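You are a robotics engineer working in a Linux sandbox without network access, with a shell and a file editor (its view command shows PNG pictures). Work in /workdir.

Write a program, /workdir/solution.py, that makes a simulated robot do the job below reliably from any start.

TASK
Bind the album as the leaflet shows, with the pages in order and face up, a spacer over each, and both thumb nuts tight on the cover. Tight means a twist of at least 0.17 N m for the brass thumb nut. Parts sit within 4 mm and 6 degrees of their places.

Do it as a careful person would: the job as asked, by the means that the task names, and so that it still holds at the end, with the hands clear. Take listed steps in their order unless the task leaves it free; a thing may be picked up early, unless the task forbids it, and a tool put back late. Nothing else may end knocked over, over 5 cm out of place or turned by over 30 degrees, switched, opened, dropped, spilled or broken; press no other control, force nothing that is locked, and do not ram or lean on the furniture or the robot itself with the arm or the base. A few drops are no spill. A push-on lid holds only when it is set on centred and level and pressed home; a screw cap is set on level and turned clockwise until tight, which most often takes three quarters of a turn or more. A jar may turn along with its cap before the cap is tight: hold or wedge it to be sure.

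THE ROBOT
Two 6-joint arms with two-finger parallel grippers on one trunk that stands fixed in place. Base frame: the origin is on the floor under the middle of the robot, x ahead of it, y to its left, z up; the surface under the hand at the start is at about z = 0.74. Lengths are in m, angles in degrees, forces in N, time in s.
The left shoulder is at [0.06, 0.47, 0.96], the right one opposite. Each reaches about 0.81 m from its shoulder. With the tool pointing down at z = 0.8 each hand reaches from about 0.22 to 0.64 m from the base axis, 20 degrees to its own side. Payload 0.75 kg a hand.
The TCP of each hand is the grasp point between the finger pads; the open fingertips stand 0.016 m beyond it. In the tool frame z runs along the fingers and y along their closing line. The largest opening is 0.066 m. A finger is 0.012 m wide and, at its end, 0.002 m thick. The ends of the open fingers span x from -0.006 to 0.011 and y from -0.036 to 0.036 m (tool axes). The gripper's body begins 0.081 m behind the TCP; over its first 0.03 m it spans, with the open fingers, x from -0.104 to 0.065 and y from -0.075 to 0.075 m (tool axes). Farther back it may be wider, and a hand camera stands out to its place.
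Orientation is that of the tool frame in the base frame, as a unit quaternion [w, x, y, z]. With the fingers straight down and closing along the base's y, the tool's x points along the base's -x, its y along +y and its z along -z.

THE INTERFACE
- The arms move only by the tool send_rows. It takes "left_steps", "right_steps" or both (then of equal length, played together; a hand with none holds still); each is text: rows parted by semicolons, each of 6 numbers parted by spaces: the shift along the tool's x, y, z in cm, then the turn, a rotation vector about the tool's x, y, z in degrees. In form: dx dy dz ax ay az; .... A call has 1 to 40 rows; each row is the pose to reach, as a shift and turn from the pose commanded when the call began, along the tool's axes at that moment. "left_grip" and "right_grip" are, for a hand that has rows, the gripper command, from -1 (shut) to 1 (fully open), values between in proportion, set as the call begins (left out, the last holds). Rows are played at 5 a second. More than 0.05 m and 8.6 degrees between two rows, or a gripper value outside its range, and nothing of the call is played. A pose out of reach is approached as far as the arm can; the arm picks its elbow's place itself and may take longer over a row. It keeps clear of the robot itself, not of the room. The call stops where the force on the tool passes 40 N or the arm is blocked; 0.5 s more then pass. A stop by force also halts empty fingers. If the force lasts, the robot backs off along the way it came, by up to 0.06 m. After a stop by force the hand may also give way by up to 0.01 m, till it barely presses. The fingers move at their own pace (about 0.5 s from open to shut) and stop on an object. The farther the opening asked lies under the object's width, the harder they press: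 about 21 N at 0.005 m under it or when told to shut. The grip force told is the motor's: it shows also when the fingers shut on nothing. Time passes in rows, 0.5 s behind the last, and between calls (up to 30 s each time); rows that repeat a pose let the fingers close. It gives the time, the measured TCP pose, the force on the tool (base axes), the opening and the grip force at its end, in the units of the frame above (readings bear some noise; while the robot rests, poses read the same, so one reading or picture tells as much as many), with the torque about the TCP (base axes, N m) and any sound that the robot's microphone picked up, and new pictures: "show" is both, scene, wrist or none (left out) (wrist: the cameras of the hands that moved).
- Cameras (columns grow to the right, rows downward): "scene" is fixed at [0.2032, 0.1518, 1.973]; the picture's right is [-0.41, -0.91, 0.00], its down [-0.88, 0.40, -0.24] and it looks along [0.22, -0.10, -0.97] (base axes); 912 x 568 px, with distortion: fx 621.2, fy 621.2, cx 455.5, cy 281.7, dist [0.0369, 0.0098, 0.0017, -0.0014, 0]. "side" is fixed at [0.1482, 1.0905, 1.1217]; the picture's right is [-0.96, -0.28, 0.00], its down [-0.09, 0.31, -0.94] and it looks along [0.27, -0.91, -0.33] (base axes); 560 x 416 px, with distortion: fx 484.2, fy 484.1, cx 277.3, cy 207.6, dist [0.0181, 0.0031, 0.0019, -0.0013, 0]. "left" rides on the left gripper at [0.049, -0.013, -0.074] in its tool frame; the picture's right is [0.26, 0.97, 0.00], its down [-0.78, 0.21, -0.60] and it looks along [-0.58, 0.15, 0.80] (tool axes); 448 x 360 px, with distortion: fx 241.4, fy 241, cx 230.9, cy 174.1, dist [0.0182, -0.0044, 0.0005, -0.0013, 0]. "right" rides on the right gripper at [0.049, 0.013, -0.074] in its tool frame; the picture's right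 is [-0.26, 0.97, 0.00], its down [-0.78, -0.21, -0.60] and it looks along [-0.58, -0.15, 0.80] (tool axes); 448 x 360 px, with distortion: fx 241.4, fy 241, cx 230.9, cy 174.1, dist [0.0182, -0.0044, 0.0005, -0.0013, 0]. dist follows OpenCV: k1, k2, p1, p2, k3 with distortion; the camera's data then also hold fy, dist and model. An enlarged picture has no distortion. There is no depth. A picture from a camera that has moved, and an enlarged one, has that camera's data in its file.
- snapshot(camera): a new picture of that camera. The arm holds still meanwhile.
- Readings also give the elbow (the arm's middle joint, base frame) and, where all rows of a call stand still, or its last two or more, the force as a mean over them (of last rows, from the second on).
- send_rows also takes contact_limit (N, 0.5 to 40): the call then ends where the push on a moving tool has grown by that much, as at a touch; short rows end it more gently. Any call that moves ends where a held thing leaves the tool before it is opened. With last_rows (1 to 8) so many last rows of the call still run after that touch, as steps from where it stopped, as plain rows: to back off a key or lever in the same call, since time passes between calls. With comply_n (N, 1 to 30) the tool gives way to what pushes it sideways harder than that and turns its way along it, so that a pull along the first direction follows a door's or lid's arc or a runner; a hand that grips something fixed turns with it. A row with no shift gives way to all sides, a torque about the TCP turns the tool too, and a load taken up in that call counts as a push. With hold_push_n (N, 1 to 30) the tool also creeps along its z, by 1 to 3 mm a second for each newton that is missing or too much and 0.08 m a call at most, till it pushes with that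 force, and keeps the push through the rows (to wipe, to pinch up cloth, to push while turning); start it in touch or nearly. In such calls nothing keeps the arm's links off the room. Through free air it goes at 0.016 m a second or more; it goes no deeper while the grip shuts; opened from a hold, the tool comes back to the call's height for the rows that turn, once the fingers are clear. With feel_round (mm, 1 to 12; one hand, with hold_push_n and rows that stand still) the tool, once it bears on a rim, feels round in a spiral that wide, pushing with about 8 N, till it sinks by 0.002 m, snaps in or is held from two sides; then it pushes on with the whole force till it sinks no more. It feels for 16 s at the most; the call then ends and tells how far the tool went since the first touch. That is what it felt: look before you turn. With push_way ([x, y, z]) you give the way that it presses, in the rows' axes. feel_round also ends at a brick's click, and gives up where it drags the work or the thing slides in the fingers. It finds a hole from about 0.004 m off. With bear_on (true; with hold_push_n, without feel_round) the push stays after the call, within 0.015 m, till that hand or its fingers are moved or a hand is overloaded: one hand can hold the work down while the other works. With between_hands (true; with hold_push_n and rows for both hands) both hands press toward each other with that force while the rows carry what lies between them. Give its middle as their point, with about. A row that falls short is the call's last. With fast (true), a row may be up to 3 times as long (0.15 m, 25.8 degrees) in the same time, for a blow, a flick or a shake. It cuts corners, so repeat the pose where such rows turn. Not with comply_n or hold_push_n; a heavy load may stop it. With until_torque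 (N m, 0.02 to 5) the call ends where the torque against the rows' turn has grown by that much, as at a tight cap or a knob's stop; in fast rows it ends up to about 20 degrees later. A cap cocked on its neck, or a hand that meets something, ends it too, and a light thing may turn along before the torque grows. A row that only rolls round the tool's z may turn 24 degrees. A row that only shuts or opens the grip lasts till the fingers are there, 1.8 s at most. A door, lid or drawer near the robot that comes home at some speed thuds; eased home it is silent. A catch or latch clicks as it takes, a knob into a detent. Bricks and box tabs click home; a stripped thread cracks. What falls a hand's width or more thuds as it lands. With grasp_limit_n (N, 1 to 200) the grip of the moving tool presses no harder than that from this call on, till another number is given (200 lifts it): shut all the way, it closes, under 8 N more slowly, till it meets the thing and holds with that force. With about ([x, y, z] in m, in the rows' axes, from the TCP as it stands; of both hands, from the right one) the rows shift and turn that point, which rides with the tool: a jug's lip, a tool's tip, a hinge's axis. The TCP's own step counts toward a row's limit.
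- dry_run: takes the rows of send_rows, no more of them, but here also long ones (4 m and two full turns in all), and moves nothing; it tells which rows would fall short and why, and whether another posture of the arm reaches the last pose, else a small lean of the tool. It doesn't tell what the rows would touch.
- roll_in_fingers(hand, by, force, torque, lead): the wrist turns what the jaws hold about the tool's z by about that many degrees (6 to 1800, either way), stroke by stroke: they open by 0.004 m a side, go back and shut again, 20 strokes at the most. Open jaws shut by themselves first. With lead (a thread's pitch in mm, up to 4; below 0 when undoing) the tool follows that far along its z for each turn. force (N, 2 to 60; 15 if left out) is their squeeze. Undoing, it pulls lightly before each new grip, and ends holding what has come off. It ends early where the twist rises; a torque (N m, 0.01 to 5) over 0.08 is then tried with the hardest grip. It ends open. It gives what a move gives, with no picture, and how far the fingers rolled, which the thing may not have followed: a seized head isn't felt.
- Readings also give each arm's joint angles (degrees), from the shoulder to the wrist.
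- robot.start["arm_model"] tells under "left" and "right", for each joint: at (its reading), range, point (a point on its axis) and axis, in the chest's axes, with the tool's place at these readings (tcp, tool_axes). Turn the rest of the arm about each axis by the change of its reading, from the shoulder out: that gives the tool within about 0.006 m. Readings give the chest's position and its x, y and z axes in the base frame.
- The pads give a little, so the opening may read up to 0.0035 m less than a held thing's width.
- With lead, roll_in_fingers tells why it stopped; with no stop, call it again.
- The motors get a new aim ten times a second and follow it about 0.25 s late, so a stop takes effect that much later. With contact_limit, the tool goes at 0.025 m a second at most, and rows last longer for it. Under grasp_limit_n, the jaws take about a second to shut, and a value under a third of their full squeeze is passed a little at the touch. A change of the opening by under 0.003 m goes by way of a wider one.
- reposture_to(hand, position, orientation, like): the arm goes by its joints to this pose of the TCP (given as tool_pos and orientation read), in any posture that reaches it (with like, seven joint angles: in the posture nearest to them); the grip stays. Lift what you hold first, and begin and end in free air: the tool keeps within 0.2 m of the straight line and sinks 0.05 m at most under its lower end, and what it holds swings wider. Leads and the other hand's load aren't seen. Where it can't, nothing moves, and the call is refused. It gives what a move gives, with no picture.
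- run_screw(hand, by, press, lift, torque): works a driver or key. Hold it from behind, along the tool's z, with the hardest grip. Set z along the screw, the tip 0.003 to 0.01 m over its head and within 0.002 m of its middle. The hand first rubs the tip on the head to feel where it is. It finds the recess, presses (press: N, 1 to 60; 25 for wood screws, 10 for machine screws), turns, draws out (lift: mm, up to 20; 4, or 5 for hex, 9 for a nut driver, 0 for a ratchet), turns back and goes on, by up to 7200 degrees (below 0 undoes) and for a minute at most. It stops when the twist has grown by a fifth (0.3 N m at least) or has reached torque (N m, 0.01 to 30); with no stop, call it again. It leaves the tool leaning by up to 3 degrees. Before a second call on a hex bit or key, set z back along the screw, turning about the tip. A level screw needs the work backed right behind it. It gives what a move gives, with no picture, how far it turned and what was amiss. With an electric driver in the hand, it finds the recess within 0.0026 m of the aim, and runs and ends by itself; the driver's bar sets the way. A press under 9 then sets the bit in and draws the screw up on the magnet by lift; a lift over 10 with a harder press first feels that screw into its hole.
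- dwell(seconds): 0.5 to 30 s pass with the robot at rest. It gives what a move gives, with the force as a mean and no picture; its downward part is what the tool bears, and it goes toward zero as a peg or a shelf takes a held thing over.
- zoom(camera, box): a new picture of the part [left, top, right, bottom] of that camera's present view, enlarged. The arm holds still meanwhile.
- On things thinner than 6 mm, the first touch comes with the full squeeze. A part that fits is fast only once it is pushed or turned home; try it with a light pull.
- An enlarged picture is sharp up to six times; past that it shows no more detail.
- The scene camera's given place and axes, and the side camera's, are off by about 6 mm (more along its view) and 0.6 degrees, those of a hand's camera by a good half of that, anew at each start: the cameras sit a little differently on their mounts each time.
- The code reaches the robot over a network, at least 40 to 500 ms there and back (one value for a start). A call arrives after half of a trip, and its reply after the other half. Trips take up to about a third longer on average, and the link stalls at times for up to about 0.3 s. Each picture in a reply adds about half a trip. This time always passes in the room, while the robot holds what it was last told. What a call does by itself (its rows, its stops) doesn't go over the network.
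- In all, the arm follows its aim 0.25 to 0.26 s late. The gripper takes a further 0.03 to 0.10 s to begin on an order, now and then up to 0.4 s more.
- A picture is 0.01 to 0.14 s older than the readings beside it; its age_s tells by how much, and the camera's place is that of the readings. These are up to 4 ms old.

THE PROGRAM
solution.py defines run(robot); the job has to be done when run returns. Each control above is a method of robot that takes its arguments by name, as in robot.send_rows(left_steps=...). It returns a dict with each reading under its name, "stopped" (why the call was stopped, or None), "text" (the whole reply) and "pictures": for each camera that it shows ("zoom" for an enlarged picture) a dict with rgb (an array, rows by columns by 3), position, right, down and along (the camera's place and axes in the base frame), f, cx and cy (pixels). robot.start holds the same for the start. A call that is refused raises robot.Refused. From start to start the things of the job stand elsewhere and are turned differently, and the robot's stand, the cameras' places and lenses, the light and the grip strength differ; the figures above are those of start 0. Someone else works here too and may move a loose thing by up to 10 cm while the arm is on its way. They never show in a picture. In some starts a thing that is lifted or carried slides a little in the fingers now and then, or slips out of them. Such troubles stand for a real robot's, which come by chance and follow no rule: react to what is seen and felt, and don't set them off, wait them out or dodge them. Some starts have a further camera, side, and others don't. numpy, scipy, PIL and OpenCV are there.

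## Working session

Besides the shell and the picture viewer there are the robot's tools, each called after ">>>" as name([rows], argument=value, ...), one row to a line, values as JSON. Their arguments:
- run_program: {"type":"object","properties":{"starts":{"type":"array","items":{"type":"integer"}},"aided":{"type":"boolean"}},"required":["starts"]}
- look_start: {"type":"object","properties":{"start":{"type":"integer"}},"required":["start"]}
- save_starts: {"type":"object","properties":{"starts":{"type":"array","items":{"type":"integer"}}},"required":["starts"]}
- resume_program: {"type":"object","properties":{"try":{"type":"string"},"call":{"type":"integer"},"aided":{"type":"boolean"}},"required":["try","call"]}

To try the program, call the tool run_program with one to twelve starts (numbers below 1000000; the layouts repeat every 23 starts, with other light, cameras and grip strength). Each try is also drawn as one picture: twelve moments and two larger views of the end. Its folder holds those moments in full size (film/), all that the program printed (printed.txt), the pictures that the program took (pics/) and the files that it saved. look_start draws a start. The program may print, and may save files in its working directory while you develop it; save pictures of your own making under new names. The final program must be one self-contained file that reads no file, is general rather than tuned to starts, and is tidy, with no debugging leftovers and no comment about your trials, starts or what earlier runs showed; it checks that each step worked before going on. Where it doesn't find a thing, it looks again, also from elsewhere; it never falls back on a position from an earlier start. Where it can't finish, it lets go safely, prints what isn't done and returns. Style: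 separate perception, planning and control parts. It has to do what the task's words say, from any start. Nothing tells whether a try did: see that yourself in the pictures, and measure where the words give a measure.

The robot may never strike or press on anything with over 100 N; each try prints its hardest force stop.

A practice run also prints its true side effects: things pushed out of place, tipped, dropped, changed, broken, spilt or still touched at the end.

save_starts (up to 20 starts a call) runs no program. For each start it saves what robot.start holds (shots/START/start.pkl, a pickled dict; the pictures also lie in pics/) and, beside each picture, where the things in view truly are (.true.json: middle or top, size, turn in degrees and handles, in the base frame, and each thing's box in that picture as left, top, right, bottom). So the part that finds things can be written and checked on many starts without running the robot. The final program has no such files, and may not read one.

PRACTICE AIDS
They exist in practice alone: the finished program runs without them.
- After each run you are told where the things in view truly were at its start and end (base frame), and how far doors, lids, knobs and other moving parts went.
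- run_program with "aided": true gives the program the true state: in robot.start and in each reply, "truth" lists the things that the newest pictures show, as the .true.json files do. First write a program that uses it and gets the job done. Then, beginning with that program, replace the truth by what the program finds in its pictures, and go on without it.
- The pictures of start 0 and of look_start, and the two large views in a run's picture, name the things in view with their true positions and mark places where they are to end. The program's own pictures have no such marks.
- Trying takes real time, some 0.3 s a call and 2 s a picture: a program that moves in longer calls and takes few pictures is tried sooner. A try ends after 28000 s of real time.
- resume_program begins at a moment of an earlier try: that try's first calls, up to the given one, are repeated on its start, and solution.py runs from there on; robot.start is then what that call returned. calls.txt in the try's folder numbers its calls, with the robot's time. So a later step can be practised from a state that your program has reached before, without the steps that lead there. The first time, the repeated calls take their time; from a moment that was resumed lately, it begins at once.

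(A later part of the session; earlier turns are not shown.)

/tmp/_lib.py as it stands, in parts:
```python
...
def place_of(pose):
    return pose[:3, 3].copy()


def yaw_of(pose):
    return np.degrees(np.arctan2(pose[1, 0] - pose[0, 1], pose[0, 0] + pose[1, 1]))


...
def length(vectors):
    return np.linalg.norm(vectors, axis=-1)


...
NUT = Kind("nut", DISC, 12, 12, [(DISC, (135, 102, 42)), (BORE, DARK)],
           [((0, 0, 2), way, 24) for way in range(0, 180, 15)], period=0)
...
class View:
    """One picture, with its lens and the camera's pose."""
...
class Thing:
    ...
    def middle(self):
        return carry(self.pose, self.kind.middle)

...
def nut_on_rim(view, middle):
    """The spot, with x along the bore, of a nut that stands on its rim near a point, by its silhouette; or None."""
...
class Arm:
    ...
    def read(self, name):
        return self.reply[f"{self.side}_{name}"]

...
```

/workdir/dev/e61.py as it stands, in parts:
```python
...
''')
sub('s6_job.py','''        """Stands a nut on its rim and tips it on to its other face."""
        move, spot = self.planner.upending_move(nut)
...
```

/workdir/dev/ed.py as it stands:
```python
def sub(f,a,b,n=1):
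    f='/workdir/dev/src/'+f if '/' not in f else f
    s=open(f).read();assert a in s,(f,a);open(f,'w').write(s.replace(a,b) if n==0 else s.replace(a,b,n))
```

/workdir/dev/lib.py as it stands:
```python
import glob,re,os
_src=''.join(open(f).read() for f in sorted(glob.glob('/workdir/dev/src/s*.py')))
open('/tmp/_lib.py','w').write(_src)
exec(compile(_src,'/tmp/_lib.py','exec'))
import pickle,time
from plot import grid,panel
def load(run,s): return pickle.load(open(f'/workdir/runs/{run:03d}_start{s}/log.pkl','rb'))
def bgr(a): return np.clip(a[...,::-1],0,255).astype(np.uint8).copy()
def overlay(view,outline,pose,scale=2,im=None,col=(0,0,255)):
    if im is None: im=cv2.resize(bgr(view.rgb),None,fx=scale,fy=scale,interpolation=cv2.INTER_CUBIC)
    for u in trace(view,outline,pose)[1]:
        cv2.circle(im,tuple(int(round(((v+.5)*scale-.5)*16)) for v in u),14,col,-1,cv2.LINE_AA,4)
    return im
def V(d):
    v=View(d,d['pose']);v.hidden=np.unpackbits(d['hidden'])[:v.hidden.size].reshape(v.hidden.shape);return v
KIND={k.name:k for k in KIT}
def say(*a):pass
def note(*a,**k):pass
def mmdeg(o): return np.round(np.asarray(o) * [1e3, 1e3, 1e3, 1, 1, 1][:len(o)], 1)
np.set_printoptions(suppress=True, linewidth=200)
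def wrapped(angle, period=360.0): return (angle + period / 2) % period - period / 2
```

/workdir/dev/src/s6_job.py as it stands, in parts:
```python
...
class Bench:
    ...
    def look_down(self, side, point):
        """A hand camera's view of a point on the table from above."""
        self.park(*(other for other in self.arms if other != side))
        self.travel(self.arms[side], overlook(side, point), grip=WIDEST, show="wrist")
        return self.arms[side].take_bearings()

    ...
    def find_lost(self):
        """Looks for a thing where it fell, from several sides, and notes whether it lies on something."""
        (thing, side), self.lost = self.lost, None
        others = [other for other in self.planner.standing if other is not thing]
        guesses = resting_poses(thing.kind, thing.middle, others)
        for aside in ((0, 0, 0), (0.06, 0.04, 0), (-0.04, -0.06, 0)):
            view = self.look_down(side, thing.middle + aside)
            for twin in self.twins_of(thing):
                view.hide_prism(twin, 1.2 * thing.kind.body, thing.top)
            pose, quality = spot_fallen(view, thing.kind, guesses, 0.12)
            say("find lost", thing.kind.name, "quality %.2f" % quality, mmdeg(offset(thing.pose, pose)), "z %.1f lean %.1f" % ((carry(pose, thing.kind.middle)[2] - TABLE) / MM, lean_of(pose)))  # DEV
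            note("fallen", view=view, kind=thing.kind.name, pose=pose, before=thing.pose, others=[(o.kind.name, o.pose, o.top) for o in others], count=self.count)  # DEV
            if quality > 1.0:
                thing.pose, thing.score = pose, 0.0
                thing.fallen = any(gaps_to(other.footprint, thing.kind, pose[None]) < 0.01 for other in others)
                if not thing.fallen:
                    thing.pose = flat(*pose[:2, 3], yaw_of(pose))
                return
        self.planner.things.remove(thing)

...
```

>>> run_program(starts=[404,412,413,414,415,416,417,418,419,420,421,422])

```text
start 404: the program ran to its end; ended at 2069 s after 789 calls; force stops 0; side effects: none; picture: runs/062_start404/film.png
truly, at the start (base frame, m): album back middle [0.426, 0.175, 0.777], turned -78.0 degrees; orange album page middle [0.299, 0.373, 0.745], turned -83.0 degrees; album spacer middle [0.58, -0.107, 0.744], turned -105.0 degrees; green album page middle [0.321, -0.018, 0.745], turned -89.0 degrees; album spacer middle [0.546, -0.046, 0.744], turned -93.0 degrees; purple album page middle [0.48, 0.599, 0.745], turned 90.0 degrees; album spacer middle [0.231, 0.012, 0.744], turned 178.0 degrees; yellow album page middle [0.297, 0.59, 0.745], turned -92.0 degrees; album spacer middle [0.586, 0.093, 0.744], turned -93.0 degrees; pink album page middle [0.475, 0.379, 0.745], turned 20.0 degrees; album spacer middle [0.462, -0.249, 0.744], turned 10.0 degrees; album cover middle [0.3, -0.341, 0.747], turned -79.0 degrees; brass thumb nut middle [0.578, 0.208, 0.746], turned -54.0 degrees; brass thumb nut middle [0.262, 0.135, 0.746], turned 60.0 degrees
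truly, at the end (base frame, m): album back middle [0.478, -0.263, 0.777], turned -58.0 degrees; orange album page middle [0.482, -0.268, 0.75], turned -58.0 degrees; album spacer middle [0.445, -0.211, 0.773], turned 122.0 degrees; green album page middle [0.482, -0.269, 0.761], turned -58.0 degrees; album spacer middle [0.446, -0.21, 0.784], turned 122.0 degrees; purple album page middle [0.482, -0.269, 0.772], turned -58.0 degrees; album spacer middle [0.445, -0.211, 0.762], turned 122.0 degrees; yellow album page middle [0.481, -0.268, 0.783], turned -58.0 degrees; album spacer middle [0.445, -0.21, 0.795], turned 122.0 degrees; pink album page middle [0.482, -0.268, 0.794], turned -57.0 degrees; album spacer middle [0.445, -0.211, 0.751], turned -57.0 degrees; album cover middle [0.478, -0.263, 0.807], turned -58.0 degrees; brass thumb nut middle [0.472, -0.194, 0.811], turned 176.0 degrees; brass thumb nut middle [0.418, -0.228, 0.811], turned 31.0 degrees
While setting out the back: the spacer is not where it was
While threading the spacer: the left arm was stopped in row 9 (left hand): the held thing left the tool; the commanded pose is now the measured one
While fastening nut 1: the nut does not go on its post
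The album is bound.

start 412: the program ran to its end; ended at 1467 s after 636 calls; force stops 0; side effects: none; picture: runs/062_start412/film.png
truly, at the start (base frame, m): album back middle [0.428, 0.137, 0.777], turned -92.0 degrees; orange album page middle [0.255, 0.282, 0.745], turned -87.0 degrees; album spacer middle [0.409, -0.001, 0.744], turned 50.0 degrees; green album page middle [0.243, -0.107, 0.745], turned -94.0 degrees; album spacer middle [0.362, -0.157, 0.744], turned -9.0 degrees; purple album page middle [0.486, 0.513, 0.745], turned -90.0 degrees; album spacer middle [0.494, -0.058, 0.744], turned -171.0 degrees; yellow album page middle [0.262, 0.51, 0.745], turned -104.0 degrees; album spacer middle [0.567, -0.209, 0.744], turned 112.0 degrees; pink album page middle [0.417, 0.319, 0.745], turned -92.0 degrees; album spacer middle [0.525, -0.326, 0.744], turned -87.0 degrees; album cover middle [0.328, -0.322, 0.747], turned -102.0 degrees; brass thumb nut middle [0.296, 0.121, 0.746], turned 82.0 degrees; brass thumb nut middle [0.535, 0.032, 0.746], turned -109.0 degrees; album leaflet middle [0.712, 0.214, 0.873], turned -76.0 degrees
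truly, at the end (base frame, m): album back middle [0.388, -0.31, 0.777], turned -75.0 degrees; orange album page middle [0.39, -0.316, 0.75], turned -76.0 degrees; album spacer middle [0.373, -0.249, 0.773], turned -76.0 degrees; green album page middle [0.389, -0.316, 0.761], turned -76.0 degrees; album spacer middle [0.373, -0.25, 0.751], turned 105.0 degrees; purple album page middle [0.389, -0.316, 0.772], turned -76.0 degrees; album spacer middle [0.373, -0.249, 0.795], turned 104.0 degrees; yellow album page middle [0.389, -0.316, 0.783], turned -76.0 degrees; album spacer middle [0.372, -0.249, 0.784], turned -75.0 degrees; pink album page middle [0.39, -0.315, 0.794], turned -76.0 degrees; album spacer middle [0.372, -0.249, 0.762], turned 105.0 degrees; album cover middle [0.388, -0.309, 0.807], turned -76.0 degrees; brass thumb nut middle [0.342, -0.258, 0.811], turned 25.0 degrees; brass thumb nut middle [0.404, -0.242, 0.811], turned -161.0 degrees
The album is bound.

start 413: the program ran to its end; ended at 1508 s after 667 calls; force stops 0; side effects: none; picture: runs/062_start413/film.png
truly, at the start (base frame, m): album back middle [0.432, 0.03, 0.777], turned -90.0 degrees; orange album page middle [0.301, 0.216, 0.745], turned -86.0 degrees; album spacer middle [0.565, -0.034, 0.744], turned 3.0 degrees; green album page middle [0.318, -0.142, 0.745], turned -171.0 degrees; album spacer middle [0.565, -0.188, 0.744], turned -111.0 degrees; purple album page middle [0.517, 0.525, 0.745], turned -97.0 degrees; album spacer middle [0.399, -0.249, 0.744], turned -80.0 degrees; yellow album page middle [0.318, 0.494, 0.745], turned 91.0 degrees; album spacer middle [0.562, -0.27, 0.744], turned -95.0 degrees; pink album page middle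 [0.503, 0.274, 0.745], turned -39.0 degrees; album spacer middle [0.522, -0.386, 0.744], turned -11.0 degrees; album cover middle [0.306, -0.372, 0.747], turned -87.0 degrees; brass thumb nut middle [0.33, 0.013, 0.746], turned 42.0 degrees; brass thumb nut middle [0.442, -0.116, 0.746], turned -20.0 degrees; album leaflet middle [0.75, 0.034, 0.873], turned -93.0 degrees
truly, at the end (base frame, m): album back middle [0.414, -0.294, 0.777], turned -79.0 degrees; orange album page middle [0.416, -0.3, 0.75], turned -78.0 degrees; album spacer middle [0.401, -0.232, 0.795], turned -79.0 degrees; green album page middle [0.415, -0.3, 0.761], turned -79.0 degrees; album spacer middle [0.402, -0.232, 0.784], turned 101.0 degrees; purple album page middle [0.414, -0.3, 0.772], turned -79.0 degrees; album spacer middle [0.401, -0.233, 0.773], turned 101.0 degrees; yellow album page middle [0.415, -0.3, 0.783], turned -79.0 degrees; album spacer middle [0.401, -0.233, 0.762], turned 101.0 degrees; pink album page middle [0.415, -0.3, 0.794], turned -79.0 degrees; album spacer middle [0.402, -0.233, 0.751], turned 102.0 degrees; album cover middle [0.413, -0.293, 0.807], turned -79.0 degrees; brass thumb nut middle [0.433, -0.227, 0.811], turned 4.0 degrees; brass thumb nut middle [0.37, -0.239, 0.811], turned -51.0 degrees
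The album is bound.

start 414: the program ran to its end; ended at 1532 s after 617 calls; force stops 0; side effects: none; picture: runs/062_start414/film.png
truly, at the start (base frame, m): album back middle [0.606, 0.064, 0.777], turned -14.0 degrees; orange album page middle [0.383, 0.334, 0.745], turned -85.0 degrees; album spacer middle [0.483, -0.057, 0.744], turned -172.0 degrees; green album page middle [0.362, -0.054, 0.745], turned 100.0 degrees; album spacer middle [0.647, -0.265, 0.744], turned 130.0 degrees; purple album page middle [0.585, 0.5, 0.745], turned 74.0 degrees; album spacer middle [0.614, -0.433, 0.744], turned 30.0 degrees; yellow album page middle [0.368, 0.534, 0.745], turned -68.0 degrees; album spacer middle [0.512, -0.235, 0.744], turned 72.0 degrees; pink album page middle [0.609, 0.259, 0.745], turned -48.0 degrees; album spacer middle [0.475, -0.414, 0.744], turned -43.0 degrees; album cover middle [0.35, -0.297, 0.747], turned -90.0 degrees; brass thumb nut middle [0.446, 0.068, 0.746], turned -165.0 degrees; brass thumb nut middle [0.535, -0.153, 0.746], turned -19.0 degrees
truly, at the end (base frame, m): album back middle [0.357, -0.27, 0.777], turned -91.0 degrees; orange album page middle [0.356, -0.277, 0.75], turned -91.0 degrees; album spacer middle [0.358, -0.209, 0.784], turned 89.0 degrees; green album page middle [0.357, -0.277, 0.761], turned -91.0 degrees; album spacer middle [0.358, -0.208, 0.795], turned -91.0 degrees; purple album page middle [0.357, -0.277, 0.772], turned -91.0 degrees; album spacer middle [0.357, -0.208, 0.773], turned -91.0 degrees; yellow album page middle [0.356, -0.277, 0.783], turned -91.0 degrees; album spacer middle [0.357, -0.209, 0.762], turned -91.0 degrees; pink album page middle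 [0.356, -0.277, 0.794], turned -92.0 degrees; album spacer middle [0.358, -0.209, 0.751], turned 89.0 degrees; album cover middle [0.356, -0.27, 0.807], turned -91.0 degrees; brass thumb nut middle [0.39, -0.209, 0.811], turned 114.0 degrees; brass thumb nut middle [0.326, -0.208, 0.811], turned -101.0 degrees
The album is bound.

start 415: the program ran to its end; ended at 1440 s after 632 calls; force stops 0; side effects: none; picture: runs/062_start415/film.png
truly, at the start (base frame, m): album back middle [0.481, 0.025, 0.777], turned -110.0 degrees; orange album page middle [0.316, 0.152, 0.745], turned 99.0 degrees; album spacer middle [0.47, -0.1, 0.744], turned -95.0 degrees; green album page middle [0.331, -0.167, 0.745], turned -90.0 degrees; album spacer middle [0.551, -0.184, 0.744], turned -67.0 degrees; purple album page middle [0.539, 0.466, 0.745], turned 2.0 degrees; album spacer middle [0.477, -0.252, 0.744], turned -89.0 degrees; yellow album page middle [0.29, 0.391, 0.745], turned -89.0 degrees; album spacer middle [0.51, -0.367, 0.744], turned -124.0 degrees; pink album page middle [0.463, 0.233, 0.745], turned -98.0 degrees; album spacer middle [0.546, -0.492, 0.744], turned -83.0 degrees; album cover middle [0.3, -0.38, 0.747], turned -87.0 degrees; brass thumb nut middle [0.228, -0.158, 0.746], turned 28.0 degrees; brass thumb nut middle [0.345, -0.023, 0.746], turned -93.0 degrees
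truly, at the end (base frame, m): album back middle [0.429, -0.247, 0.777], turned -61.0 degrees; orange album page middle [0.433, -0.252, 0.75], turned -61.0 degrees; album spacer middle [0.398, -0.192, 0.762], turned 119.0 degrees; green album page middle [0.433, -0.252, 0.761], turned -61.0 degrees; album spacer middle [0.399, -0.192, 0.795], turned 119.0 degrees; purple album page middle [0.432, -0.252, 0.772], turned -61.0 degrees; album spacer middle [0.398, -0.193, 0.773], turned 119.0 degrees; yellow album page middle [0.432, -0.252, 0.783], turned -61.0 degrees; album spacer middle [0.399, -0.192, 0.751], turned 119.0 degrees; pink album page middle [0.433, -0.252, 0.794], turned -61.0 degrees; album spacer middle [0.399, -0.192, 0.784], turned 119.0 degrees; album cover middle [0.428, -0.246, 0.807], turned -61.0 degrees; brass thumb nut middle [0.427, -0.177, 0.811], turned -50.0 degrees; brass thumb nut middle [0.371, -0.208, 0.811], turned -125.0 degrees
The album is bound.

start 416: the program ran to its end; ended at 1516 s after 622 calls; force stops 0; side effects: none; picture: runs/062_start416/film.png
truly, at the start (base frame, m): album back middle [0.384, 0.013, 0.777], turned -101.0 degrees; orange album page middle [0.286, 0.199, 0.745], turned -89.0 degrees; album spacer middle [0.525, -0.14, 0.744], turned 94.0 degrees; green album page middle [0.318, -0.204, 0.745], turned -76.0 degrees; album spacer middle [0.495, -0.203, 0.744], turned -97.0 degrees; purple album page middle [0.57, 0.49, 0.745], turned 119.0 degrees; album spacer middle [0.485, -0.266, 0.744], turned -80.0 degrees; yellow album page middle [0.316, 0.431, 0.745], turned -91.0 degrees; album spacer middle [0.551, -0.077, 0.744], turned -107.0 degrees; pink album page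 middle [0.487, 0.223, 0.745], turned -73.0 degrees; album spacer middle [0.48, -0.394, 0.744], turned -163.0 degrees; album cover middle [0.326, -0.425, 0.747], turned 58.0 degrees; brass thumb nut middle [0.509, 0.096, 0.746], turned -37.0 degrees; brass thumb nut middle [0.281, 0.043, 0.746], turned 38.0 degrees
truly, at the end (base frame, m): album back middle [0.319, -0.215, 0.777], turned -81.0 degrees; orange album page middle [0.319, -0.221, 0.75], turned -82.0 degrees; album spacer middle [0.31, -0.153, 0.784], turned -82.0 degrees; green album page middle [0.32, -0.221, 0.761], turned -81.0 degrees; album spacer middle [0.31, -0.153, 0.773], turned 99.0 degrees; purple album page middle [0.32, -0.221, 0.772], turned -81.0 degrees; album spacer middle [0.311, -0.153, 0.762], turned 98.0 degrees; yellow album page middle [0.32, -0.221, 0.783], turned -81.0 degrees; album spacer middle [0.31, -0.153, 0.795], turned 99.0 degrees; pink album page middle [0.319, -0.221, 0.794], turned -82.0 degrees; album spacer middle [0.31, -0.153, 0.751], turned 99.0 degrees; album cover middle [0.319, -0.214, 0.807], turned -82.0 degrees; brass thumb nut middle [0.342, -0.149, 0.811], turned -129.0 degrees; brass thumb nut middle [0.278, -0.158, 0.811], turned -15.0 degrees
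The album is bound.

start 417: the program ran to its end; ended at 1416 s after 610 calls; force stops 0; side effects: none; picture: runs/062_start417/film.png
truly, at the start (base frame, m): album back middle [0.543, 0.022, 0.777], turned 162.0 degrees; orange album page middle [0.314, 0.224, 0.745], turned -72.0 degrees; album spacer middle [0.538, -0.128, 0.744], turned -87.0 degrees; green album page middle [0.318, -0.197, 0.745], turned -86.0 degrees; album spacer middle [0.522, -0.187, 0.744], turned -82.0 degrees; purple album page middle [0.615, 0.448, 0.745], turned -45.0 degrees; album spacer middle [0.289, 0.006, 0.744], turned 92.0 degrees; yellow album page middle [0.339, 0.435, 0.745], turned -4.0 degrees; album spacer middle [0.532, -0.34, 0.744], turned -84.0 degrees; pink album page middle [0.525, 0.208, 0.745], turned -157.0 degrees; album spacer middle [0.477, -0.421, 0.744], turned -140.0 degrees; album cover middle [0.33, -0.463, 0.747], turned 92.0 degrees; brass thumb nut middle [0.234, 0.057, 0.746], turned -7.0 degrees; brass thumb nut middle [0.353, 0.058, 0.746], turned 71.0 degrees; album leaflet middle [0.765, 0.033, 0.873], turned -90.0 degrees
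truly, at the end (base frame, m): album back middle [0.359, -0.255, 0.777], turned -89.0 degrees; orange album page middle [0.359, -0.261, 0.75], turned -89.0 degrees; album spacer middle [0.357, -0.193, 0.795], turned 90.0 degrees; green album page middle [0.358, -0.262, 0.761], turned -89.0 degrees; album spacer middle [0.357, -0.193, 0.773], turned 91.0 degrees; purple album page middle [0.358, -0.261, 0.772], turned -89.0 degrees; album spacer middle [0.357, -0.193, 0.784], turned -90.0 degrees; yellow album page middle [0.358, -0.262, 0.783], turned -89.0 degrees; album spacer middle [0.358, -0.193, 0.751], turned 91.0 degrees; pink album page middle [0.358, -0.261, 0.794], turned -89.0 degrees; album spacer middle [0.357, -0.194, 0.762], turned 91.0 degrees; album cover middle [0.358, -0.255, 0.807], turned -89.0 degrees; brass thumb nut middle [0.325, -0.194, 0.811], turned -103.0 degrees; brass thumb nut middle [0.389, -0.193, 0.811], turned -26.0 degrees
The album is bound.

start 418: the program ran to its end; ended at 1577 s after 668 calls; force stops 0; side effects: none; picture: runs/062_start418/film.png
truly, at the start (base frame, m): album back middle [0.376, 0.08, 0.777], turned -94.0 degrees; orange album page middle [0.36, 0.295, 0.745], turned 62.0 degrees; album spacer middle [0.509, 0.084, 0.744], turned -142.0 degrees; green album page middle [0.376, -0.13, 0.745], turned -82.0 degrees; album spacer middle [0.579, -0.101, 0.744], turned -75.0 degrees; purple album page middle [0.594, 0.459, 0.745], turned -180.0 degrees; album spacer middle [0.555, -0.175, 0.744], turned -77.0 degrees; yellow album page middle [0.368, 0.52, 0.745], turned 76.0 degrees; album spacer middle [0.642, -0.237, 0.744], turned -97.0 degrees; pink album page middle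 [0.569, 0.266, 0.745], turned -79.0 degrees; album spacer middle [0.539, -0.367, 0.744], turned 150.0 degrees; album cover middle [0.382, -0.34, 0.747], turned -167.0 degrees; brass thumb nut middle [0.591, 0.132, 0.746], turned 163.0 degrees; brass thumb nut middle [0.482, -0.011, 0.746], turned -103.0 degrees
truly, at the end (base frame, m): album back middle [0.425, -0.298, 0.777], turned -68.0 degrees; orange album page middle [0.428, -0.303, 0.75], turned -68.0 degrees; album spacer middle [0.403, -0.24, 0.795], turned 112.0 degrees; green album page middle [0.426, -0.304, 0.761], turned -69.0 degrees; album spacer middle [0.401, -0.24, 0.773], turned 111.0 degrees; purple album page middle [0.427, -0.304, 0.772], turned -69.0 degrees; album spacer middle [0.402, -0.24, 0.784], turned 111.0 degrees; yellow album page middle [0.426, -0.304, 0.783], turned -69.0 degrees; album spacer middle [0.402, -0.24, 0.762], turned 111.0 degrees; pink album page middle [0.428, -0.303, 0.794], turned -68.0 degrees; album spacer middle [0.403, -0.24, 0.751], turned -68.0 degrees; album cover middle [0.425, -0.297, 0.807], turned -68.0 degrees; brass thumb nut middle [0.432, -0.228, 0.811], turned 136.0 degrees; brass thumb nut middle [0.372, -0.252, 0.811], turned -134.0 degrees
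The album is bound.

start 419: the program ran to its end; ended at 1706 s after 687 calls; force stops 0; side effects: none; picture: runs/062_start419/film.png
truly, at the start (base frame, m): album back middle [0.509, 0.0, 0.777], turned 5.0 degrees; orange album page middle [0.406, 0.173, 0.745], turned -84.0 degrees; album spacer middle [0.607, -0.131, 0.744], turned 27.0 degrees; green album page middle [0.396, -0.242, 0.745], turned -89.0 degrees; album spacer middle [0.502, -0.105, 0.744], turned 87.0 degrees; purple album page middle [0.622, 0.405, 0.745], turned 88.0 degrees; album spacer middle [0.569, -0.323, 0.744], turned -121.0 degrees; yellow album page middle [0.434, 0.399, 0.745], turned -103.0 degrees; album spacer middle [0.709, -0.219, 0.744], turned -19.0 degrees; pink album page middle [0.6, 0.162, 0.745], turned 13.0 degrees; album spacer middle [0.734, -0.398, 0.744], turned 87.0 degrees; album cover middle [0.432, -0.434, 0.747], turned -95.0 degrees; brass thumb nut middle [0.35, -0.016, 0.746], turned 1.0 degrees; brass thumb nut middle [0.369, -0.079, 0.746], turned -23.0 degrees
truly, at the end (base frame, m): album back middle [0.4, -0.252, 0.777], turned -90.0 degrees; orange album page middle [0.4, -0.258, 0.75], turned -90.0 degrees; album spacer middle [0.4, -0.189, 0.773], turned -89.0 degrees; green album page middle [0.399, -0.258, 0.761], turned -91.0 degrees; album spacer middle [0.399, -0.189, 0.762], turned -90.0 degrees; purple album page middle [0.4, -0.258, 0.772], turned -90.0 degrees; album spacer middle [0.399, -0.189, 0.751], turned 91.0 degrees; yellow album page middle [0.399, -0.258, 0.783], turned -90.0 degrees; album spacer middle [0.399, -0.189, 0.795], turned 90.0 degrees; pink album page middle [0.399, -0.258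, 0.794], turned -90.0 degrees; album spacer middle [0.4, -0.189, 0.784], turned -90.0 degrees; album cover middle [0.4, -0.251, 0.807], turned -90.0 degrees; brass thumb nut middle [0.431, -0.189, 0.811], turned -132.0 degrees; brass thumb nut middle [0.367, -0.19, 0.811], turned -56.0 degrees
The album is bound.

start 420: the program ran to its end; ended at 1479 s after 591 calls; force stops 0; side effects: none; picture: runs/062_start420/film.png
truly, at the start (base frame, m): album back middle [0.43, 0.147, 0.777], turned -90.0 degrees; orange album page middle [0.278, 0.227, 0.745], turned -105.0 degrees; album spacer middle [0.501, -0.011, 0.744], turned -20.0 degrees; green album page middle [0.265, -0.042, 0.745], turned 3.0 degrees; album spacer middle [0.406, -0.137, 0.744], turned -90.0 degrees; purple album page middle [0.5, 0.58, 0.745], turned 101.0 degrees; album spacer middle [0.553, -0.194, 0.744], turned -149.0 degrees; yellow album page middle [0.24, 0.553, 0.745], turned 84.0 degrees; album spacer middle [0.425, -0.183, 0.744], turned -91.0 degrees; pink album page middle [0.5, 0.346, 0.745], turned 97.0 degrees; album spacer middle [0.438, -0.362, 0.744], turned 51.0 degrees; album cover middle [0.262, -0.227, 0.747], turned -103.0 degrees; brass thumb nut middle [0.53, 0.119, 0.746], turned -76.0 degrees; brass thumb nut middle [0.263, 0.078, 0.746], turned 33.0 degrees; album leaflet middle [0.718, 0.115, 0.873], turned -81.0 degrees
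truly, at the end (base frame, m): album back middle [0.409, -0.316, 0.777], turned -94.0 degrees; orange album page middle [0.409, -0.323, 0.75], turned -94.0 degrees; album spacer middle [0.413, -0.254, 0.795], turned 86.0 degrees; green album page middle [0.409, -0.323, 0.761], turned -94.0 degrees; album spacer middle [0.414, -0.255, 0.762], turned 86.0 degrees; purple album page middle [0.409, -0.322, 0.772], turned -94.0 degrees; album spacer middle [0.414, -0.255, 0.773], turned 86.0 degrees; yellow album page middle [0.409, -0.323, 0.783], turned -94.0 degrees; album spacer middle [0.414, -0.254, 0.784], turned 86.0 degrees; pink album page middle [0.409, -0.323, 0.794], turned -94.0 degrees; album spacer middle [0.414, -0.254, 0.751], turned 86.0 degrees; album cover middle [0.408, -0.316, 0.807], turned -94.0 degrees; brass thumb nut middle [0.454, 0.063, 0.751], turned -59.0 degrees; brass thumb nut middle [0.382, -0.252, 0.811], turned -37.0 degrees
While fastening nut 2: the left arm was stopped in row 11 (left hand): the held thing left the tool; the commanded pose is now the measured one
While fastening nut 2: the nut is not where it was
While fastening nut 2: the nut is not where it was
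While fastening nut 2: the nut is not where it was
While fastening nut 2: the nut is not where it was
While fastening nut 2: the nut is not where it was
Not done: fastening nut 2, checking the nuts

start 421: the program ran to its end; ended at 1341 s after 585 calls; force stops 0; side effects: none; picture: runs/062_start421/film.png
truly, at the start (base frame, m): album back middle [0.455, 0.028, 0.777], turned -8.0 degrees; orange album page middle [0.319, 0.225, 0.745], turned -79.0 degrees; album spacer middle [0.473, -0.184, 0.744], turned -94.0 degrees; green album page middle [0.328, -0.226, 0.745], turned -103.0 degrees; album spacer middle [0.482, -0.091, 0.744], turned -118.0 degrees; purple album page middle [0.522, 0.453, 0.745], turned -172.0 degrees; album spacer middle [0.591, -0.254, 0.744], turned -67.0 degrees; yellow album page middle [0.31, 0.434, 0.745], turned -108.0 degrees; album spacer middle [0.522, -0.341, 0.744], turned -97.0 degrees; pink album page middle [0.532, 0.196, 0.745], turned -170.0 degrees; album spacer middle [0.499, -0.447, 0.744], turned 156.0 degrees; album cover middle [0.316, -0.415, 0.747], turned -168.0 degrees; brass thumb nut middle [0.318, -0.039, 0.746], turned -70.0 degrees; brass thumb nut middle [0.28, 0.016, 0.746], turned -35.0 degrees
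truly, at the end (base frame, m): album back middle [0.322, -0.229, 0.777], turned -88.0 degrees; orange album page middle [0.322, -0.235, 0.75], turned -88.0 degrees; album spacer middle [0.32, -0.167, 0.773], turned 92.0 degrees; green album page middle [0.321, -0.235, 0.761], turned -88.0 degrees; album spacer middle [0.32, -0.167, 0.784], turned 92.0 degrees; purple album page middle [0.321, -0.235, 0.772], turned -88.0 degrees; album spacer middle [0.319, -0.166, 0.795], turned 92.0 degrees; yellow album page middle [0.321, -0.235, 0.783], turned -88.0 degrees; album spacer middle [0.319, -0.167, 0.751], turned 92.0 degrees; pink album page middle [0.321, -0.235, 0.794], turned -88.0 degrees; album spacer middle [0.319, -0.167, 0.762], turned -88.0 degrees; album cover middle [0.321, -0.228, 0.807], turned -89.0 degrees; brass thumb nut middle [0.288, -0.168, 0.811], turned -142.0 degrees; brass thumb nut middle [0.352, -0.166, 0.811], turned 38.0 degrees
While threading the yellow page: the right arm was stopped in row 12 (right hand): the held thing left the tool; the commanded pose is now the measured one
While fastening nut 1: no nut can be reached
The album is bound.

start 422: the program ran to its end; ended at 1868 s after 702 calls; force stops 0; side effects: none; picture: runs/062_start422/film.png
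truly, at the start (base frame, m): album back middle [0.421, 0.175, 0.777], turned -97.0 degrees; orange album page middle [0.309, 0.381, 0.745], turned -86.0 degrees; album spacer middle [0.559, 0.174, 0.744], turned -19.0 degrees; green album page middle [0.309, -0.047, 0.745], turned -105.0 degrees; album spacer middle [0.505, -0.326, 0.744], turned -90.0 degrees; purple album page middle [0.613, 0.621, 0.745], turned 8.0 degrees; album spacer middle [0.477, -0.04, 0.744], turned -73.0 degrees; yellow album page middle [0.286, 0.586, 0.745], turned -90.0 degrees; album spacer middle [0.483, -0.135, 0.744], turned 65.0 degrees; pink album page middle [0.514, 0.42, 0.745], turned -173.0 degrees; album spacer middle [0.542, -0.226, 0.744], turned -123.0 degrees; album cover middle [0.308, -0.251, 0.747], turned -79.0 degrees; brass thumb nut middle [0.245, 0.124, 0.746], turned 166.0 degrees; brass thumb nut middle [0.422, 0.044, 0.746], turned -15.0 degrees
truly, at the end (base frame, m): album back middle [0.366, -0.259, 0.777], turned -87.0 degrees; orange album page middle [0.367, -0.265, 0.75], turned -87.0 degrees; album spacer middle [0.363, -0.197, 0.795], turned 93.0 degrees; green album page middle [0.365, -0.266, 0.761], turned -88.0 degrees; album spacer middle [0.363, -0.197, 0.751], turned 93.0 degrees; purple album page middle [0.366, -0.266, 0.772], turned -87.0 degrees; album spacer middle [0.363, -0.197, 0.784], turned 92.0 degrees; yellow album page middle [0.366, -0.266, 0.783], turned -88.0 degrees; album spacer middle [0.362, -0.197, 0.762], turned -88.0 degrees; pink album page middle [0.366, -0.266, 0.794], turned -87.0 degrees; album spacer middle [0.363, -0.197, 0.773], turned 92.0 degrees; album cover middle [0.365, -0.259, 0.807], turned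 -88.0 degrees; brass thumb nut middle [0.331, -0.198, 0.811], turned 102.0 degrees; brass thumb nut middle [0.386, -0.185, 0.816], turned 50.0 degrees
While fastening nut 2: the nut is not on its post
While fastening nut 2: no nut can be reached
While fastening nut 2: no nut can be reached
While fastening nut 2: no nut can be reached
While fastening nut 2: no nut can be reached
While fastening nut 2: no nut can be reached
Not done: fastening nut 2, checking the nuts
```

```bash
cd /workdir/runs; python3 - <<'E'
import cv2,numpy as np,glob,os
def sheet(run,n,out,skip=0):
    fs=sorted(f for f in glob.glob(f'{run}/pics/*.png') if 'scene' not in f)
    fs=fs[-n-skip:len(fs)-skip]
    ims=[]
    for f in fs:
        im=cv2.resize(cv2.imread(f),(336,270)); cv2.putText(im,os.path.basename(f)[:-4],(4,16),0,0.55,(0,255,255),2); ims.append(im)
    ims+=[0*ims[0]]*(-len(ims)%5)
    cv2.imwrite(out,np.vstack([np.hstack(ims[i:i+5]) for i in range(0,len(ims),5)]))
sheet('062_start420',15,'/tmp/a.png')
fs=sorted(os.path.basename(f)[:-4] for f in glob.glob('062_start422/pics/*.png')); print(fs[-110:])
sheet('062_start422',25,'/tmp/b.png',skip=58)
E
sed -n '/^def nut_on_rim/,/^def [a-mo-z]/p' ../dev/src/s3*.py; sed -n '/^def spot_fallen/,/^def [a-r]/p' ../dev/src/s3*.py | head -50
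```

```text
['511_left', '521_right', '522_right', '523_right', '527_right', '529_zoom', '531_zoom', '543_zoom', '548_right', '549_right', '556_right', '557_right', '565_right', '566_right', '573_right', '574_right', '581_right', '588_right', '589_right', '597_right', '598_right', '604_right', '605_right', '606_right', '607_right', '614_scene', '615_left', '616_left', '617_left', '627_right', '628_right', '629_right', '633_right', '635_zoom', '637_zoom', '651_zoom', '656_right', '661_scene', '662_right', '664_zoom', '666_scene', '667_right', '668_right', '669_right', '670_right', '671_right', '672_right', '674_left', '675_left', '676_left', '677_left', '678_left', '679_left', '683_scene', '684_scene', '685_right', '686_right', '687_right', '688_right', '689_right', '690_right', '692_left', '693_left', '694_left', '695_left', '696_left', '697_left', '701_scene', '702_scene', '703_right', '704_right', '705_right', '706_right', '707_right', '708_right', '710_left', '711_left', '712_left', '713_left', '714_left', '715_left', '719_scene', '720_scene', '721_right', '722_right', '723_right', '724_right', '725_right', '726_right', '728_left', '729_left', '730_left', '731_left', '732_left', '733_left', '737_scene', '738_scene', '739_right', '740_right', '741_right', '742_right', '743_right', '744_right', '746_left', '747_left', '748_left', '749_left', '750_left', '751_left', '755_scene']
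def nut_on_rim(view, middle):
    """The spot, with x along the bore, of a nut that stands on its rim near a point, by its silhouette; or None."""
    blue = features(cv2.GaussianBlur(view.rgb, (0, 0), 1))[2]
    _, blobs, sizes, centres = cv2.connectedComponentsWithStats((blue < np.median(blue) - 0.2).astype(np.uint8))
    apart = length(centres - view.project(middle)) + 1000 * (sizes[:, cv2.CC_STAT_AREA] < 150)
    nearest = np.r_[np.inf, apart[1:]].argmin()
    brass, ray = blobs == nearest, view.pose[:3, :3] @ view.rays(centres[nearest])[0]
    disc = np.array([[*corner, z * MM] for corner in NUT.body for z in (-4.5, 4.5)])

    def likeness(height, yaw, lean):
        spot = flat(*(view.eye + ray * (TABLE + height - view.eye[2]) / ray[2])[:2], yaw)
        pixels = view.project(carry(spot @ shift(z=height) @ turn(y=lean), disc)).round().astype(np.int32)
        shape = cv2.fillConvexPoly(np.zeros(brass.shape, np.uint8), cv2.convexHull(pixels), 1)
        return spot, (shape & brass).sum() / (shape | brass).sum()

    spot, share = best_of(likeness(NUT.radius, yaw, 90) for yaw in range(0, 180, 10))
    say("on rim %.2f lying %.2f" % (share, likeness(7.5 * MM, 0, 0)[1]))  # DEV
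    stands = share > max(0.75, likeness(7.5 * MM, 0, 0)[1] + 0.05) and length(place_of(spot) - middle) < 0.05
    return spot if stands else None


def lies_collar_up(view, nut):
def spot_fallen(view, kind, guesses, spread, yaws=None):
    """Finds a thing that may lie on others, raised and tilted, from several guesses; gives its pose and a quality."""
    matches = [spot_in_plane(view, kind, guess, spread, yaws) for guess in guesses]
    fits = []
    for pose, _ in sorted(matches, key=lambda match: lean_of(match[0]) / 300 - match[1])[:6]:
        for reaches in ((8, 6, 4), (2.5, 1.5, 1.5)):
            pose, share = fit_outline(view, kind.outline, pose, LYING if kind is NUT else PROPPED, reaches)
            pose = unrolled(pose) if kind is SPACER else pose
        fits.append((pose, share + spot_in_plane(view, kind, pose, 4 * MM, [0])[1]))
    return best_of(fits)


def resting_poses(kind, middle, others):
```

View /tmp/a.png

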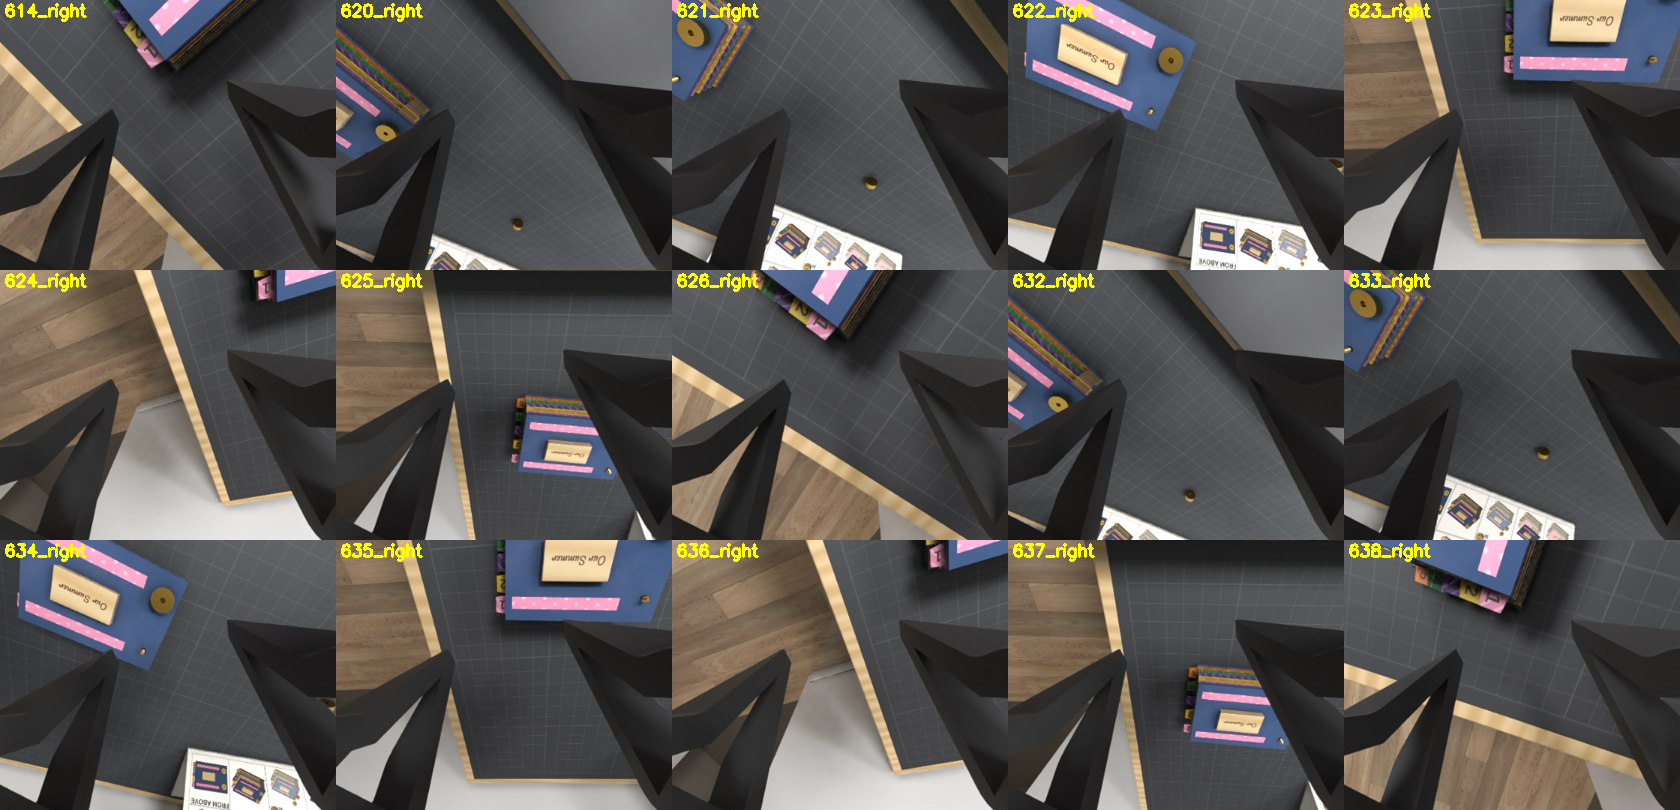

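View /tmp/b.png

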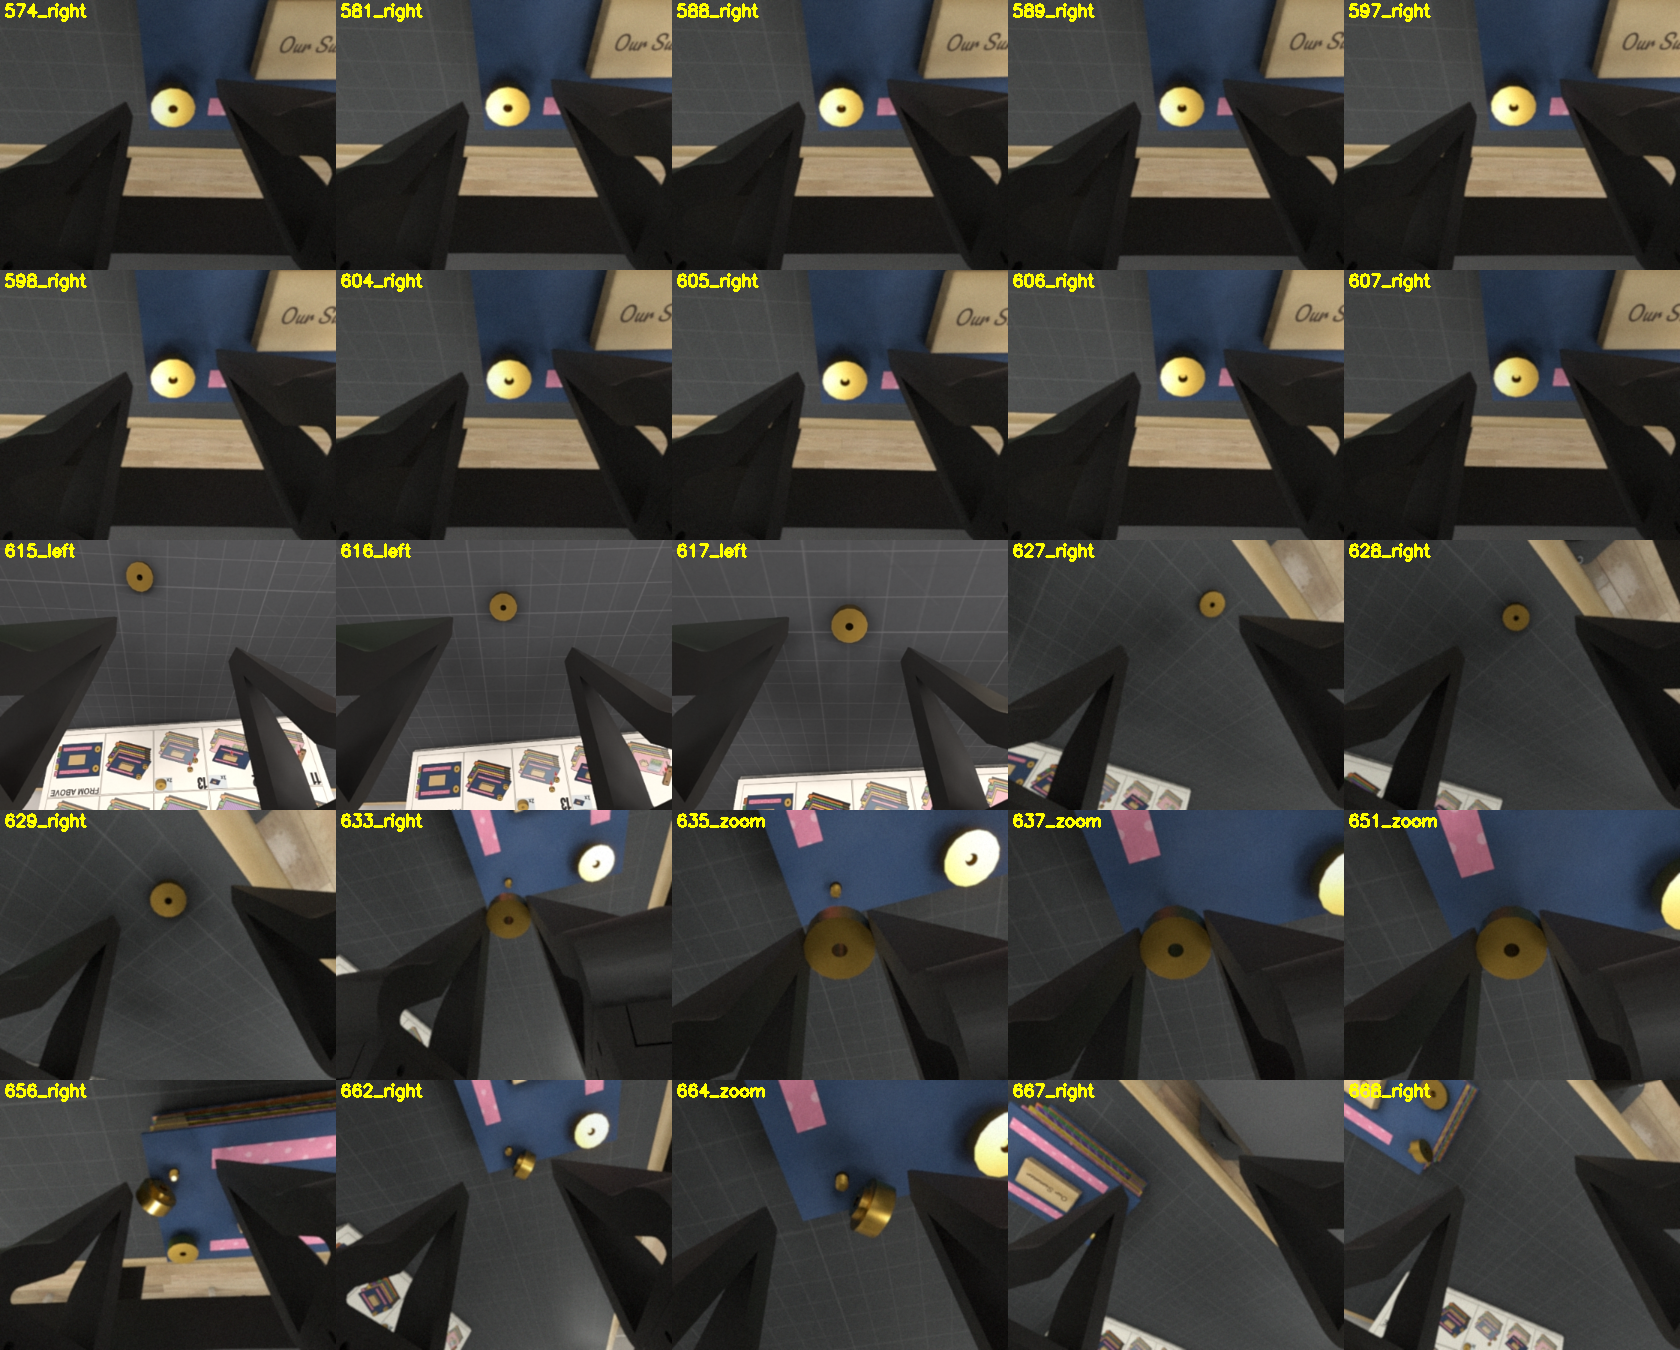

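```bash
cd /workdir/dev; cat > e64.py <<'E'
from ed import sub
import glob
f=[p for p in glob.glob('src/s*.py') if 'def nut_on_rim' in open(p).read()][0].split('/')[1]
sub(f,'def nut_on_rim(view, middle):','def nut_on_rim(view, middle, reach=0.05):')
sub(f,'length(place_of(spot) - middle) < 0.05','length(place_of(spot)[:2] - middle[:2]) < reach')
sub('s6_job.py','''            view = self.look_down(side, thing.middle + aside)
''','''            view = self.look_down(side, thing.middle + aside)
            on_rim = nut_on_rim(view, thing.middle, 0.16) if thing.kind is NUT else None
            if on_rim is not None:
                thing.pose, thing.score, thing.fallen = on_rim, 0.0, True
                return
''')
E
python3 e64.py; cat > k5.py <<'E'
from lib import *
import json,glob,os
from PIL import Image
import lib
lib.say=lambda *a:print('   ',*a)
fs=sorted(f for f in glob.glob('/workdir/runs/062_start420/pics/*.png') if 'zoom' not in f and 575<int(os.path.basename(f)[:3])<612)
ims=[]
for f in fs:
    im=cv2.resize(cv2.imread(f),(336,270)); cv2.putText(im,os.path.basename(f)[:-4],(4,16),0,0.55,(0,255,255),2); ims.append(im)
    if 'scene' in f: continue
    d=json.load(open(f[:-3]+'json'));d['rgb']=np.array(Image.open(f).convert('RGB'))
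    v=View(d); print(os.path.basename(f),np.round(v.eye,3))
    s=nut_on_rim(v,np.array([.46,.06,.78]),.16)
    if s is not None: print('    FOUND',np.round(s[:3,3],3),yaw_of(s))
ims+=[0*ims[0]]*(-len(ims)%5)
cv2.imwrite('/tmp/a.png',np.vstack([np.hstack(ims[i:i+5]) for i in range(0,len(ims),5)]))
E
python3 k5.py
```

```text
578_left.png [0.311 0.124 1.007]
    on rim 0.85 lying 0.65
    FOUND [0.443 0.077 0.74 ] 40.0
579_left.png [0.358 0.158 1.01 ]
    on rim 0.82 lying 0.62
    FOUND [0.444 0.074 0.74 ] 20.0
580_left.png [0.269 0.093 1.006]
    on rim 0.63 lying 0.63
584_right.png [ 0.189 -0.215  1.003]
    on rim 0.93 lying 0.86
    FOUND [0.455 0.089 0.74 ] 90.0
585_right.png [ 0.28  -0.13   1.004]
    on rim 0.90 lying 0.91
586_right.png [ 0.352 -0.243  1.001]
    on rim 0.29 lying 0.29
587_right.png [ 0.41  -0.385  1.002]
    on rim 0.11 lying 0.17
588_right.png [ 0.422 -0.487  1.004]
    on rim 0.51 lying 0.32
589_right.png [ 0.214 -0.412  1.002]
    on rim 0.22 lying 0.20
590_right.png [ 0.46  -0.398  0.918]
    on rim 0.15 lying 0.09
596_right.png [ 0.189 -0.214  1.002]
    on rim 0.92 lying 0.82
    FOUND [0.456 0.089 0.74 ] 100.0
597_right.png [ 0.28  -0.13   1.004]
    on rim 0.89 lying 0.90
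598_right.png [ 0.352 -0.243  1.001]
    on rim 0.63 lying 0.40
599_right.png [ 0.412 -0.383  1.003]
    on rim 0.11 lying 0.17
600_right.png [ 0.423 -0.486  1.005]
    on rim 0.52 lying 0.33
601_right.png [ 0.215 -0.41   1.002]
    on rim 0.22 lying 0.20
602_right.png [ 0.458 -0.398  0.916]
    on rim 0.28 lying 0.24
608_right.png [ 0.189 -0.215  1.002]
    on rim 0.92 lying 0.82
    FOUND [0.456 0.09  0.74 ] 0.0
609_right.png [ 0.28  -0.13   1.002]
    on rim 0.88 lying 0.89
610_right.png [ 0.352 -0.242  0.999]
    on rim 0.29 lying 0.29
611_right.png [ 0.412 -0.383  1.002]
    on rim 0.12 lying 0.17
```

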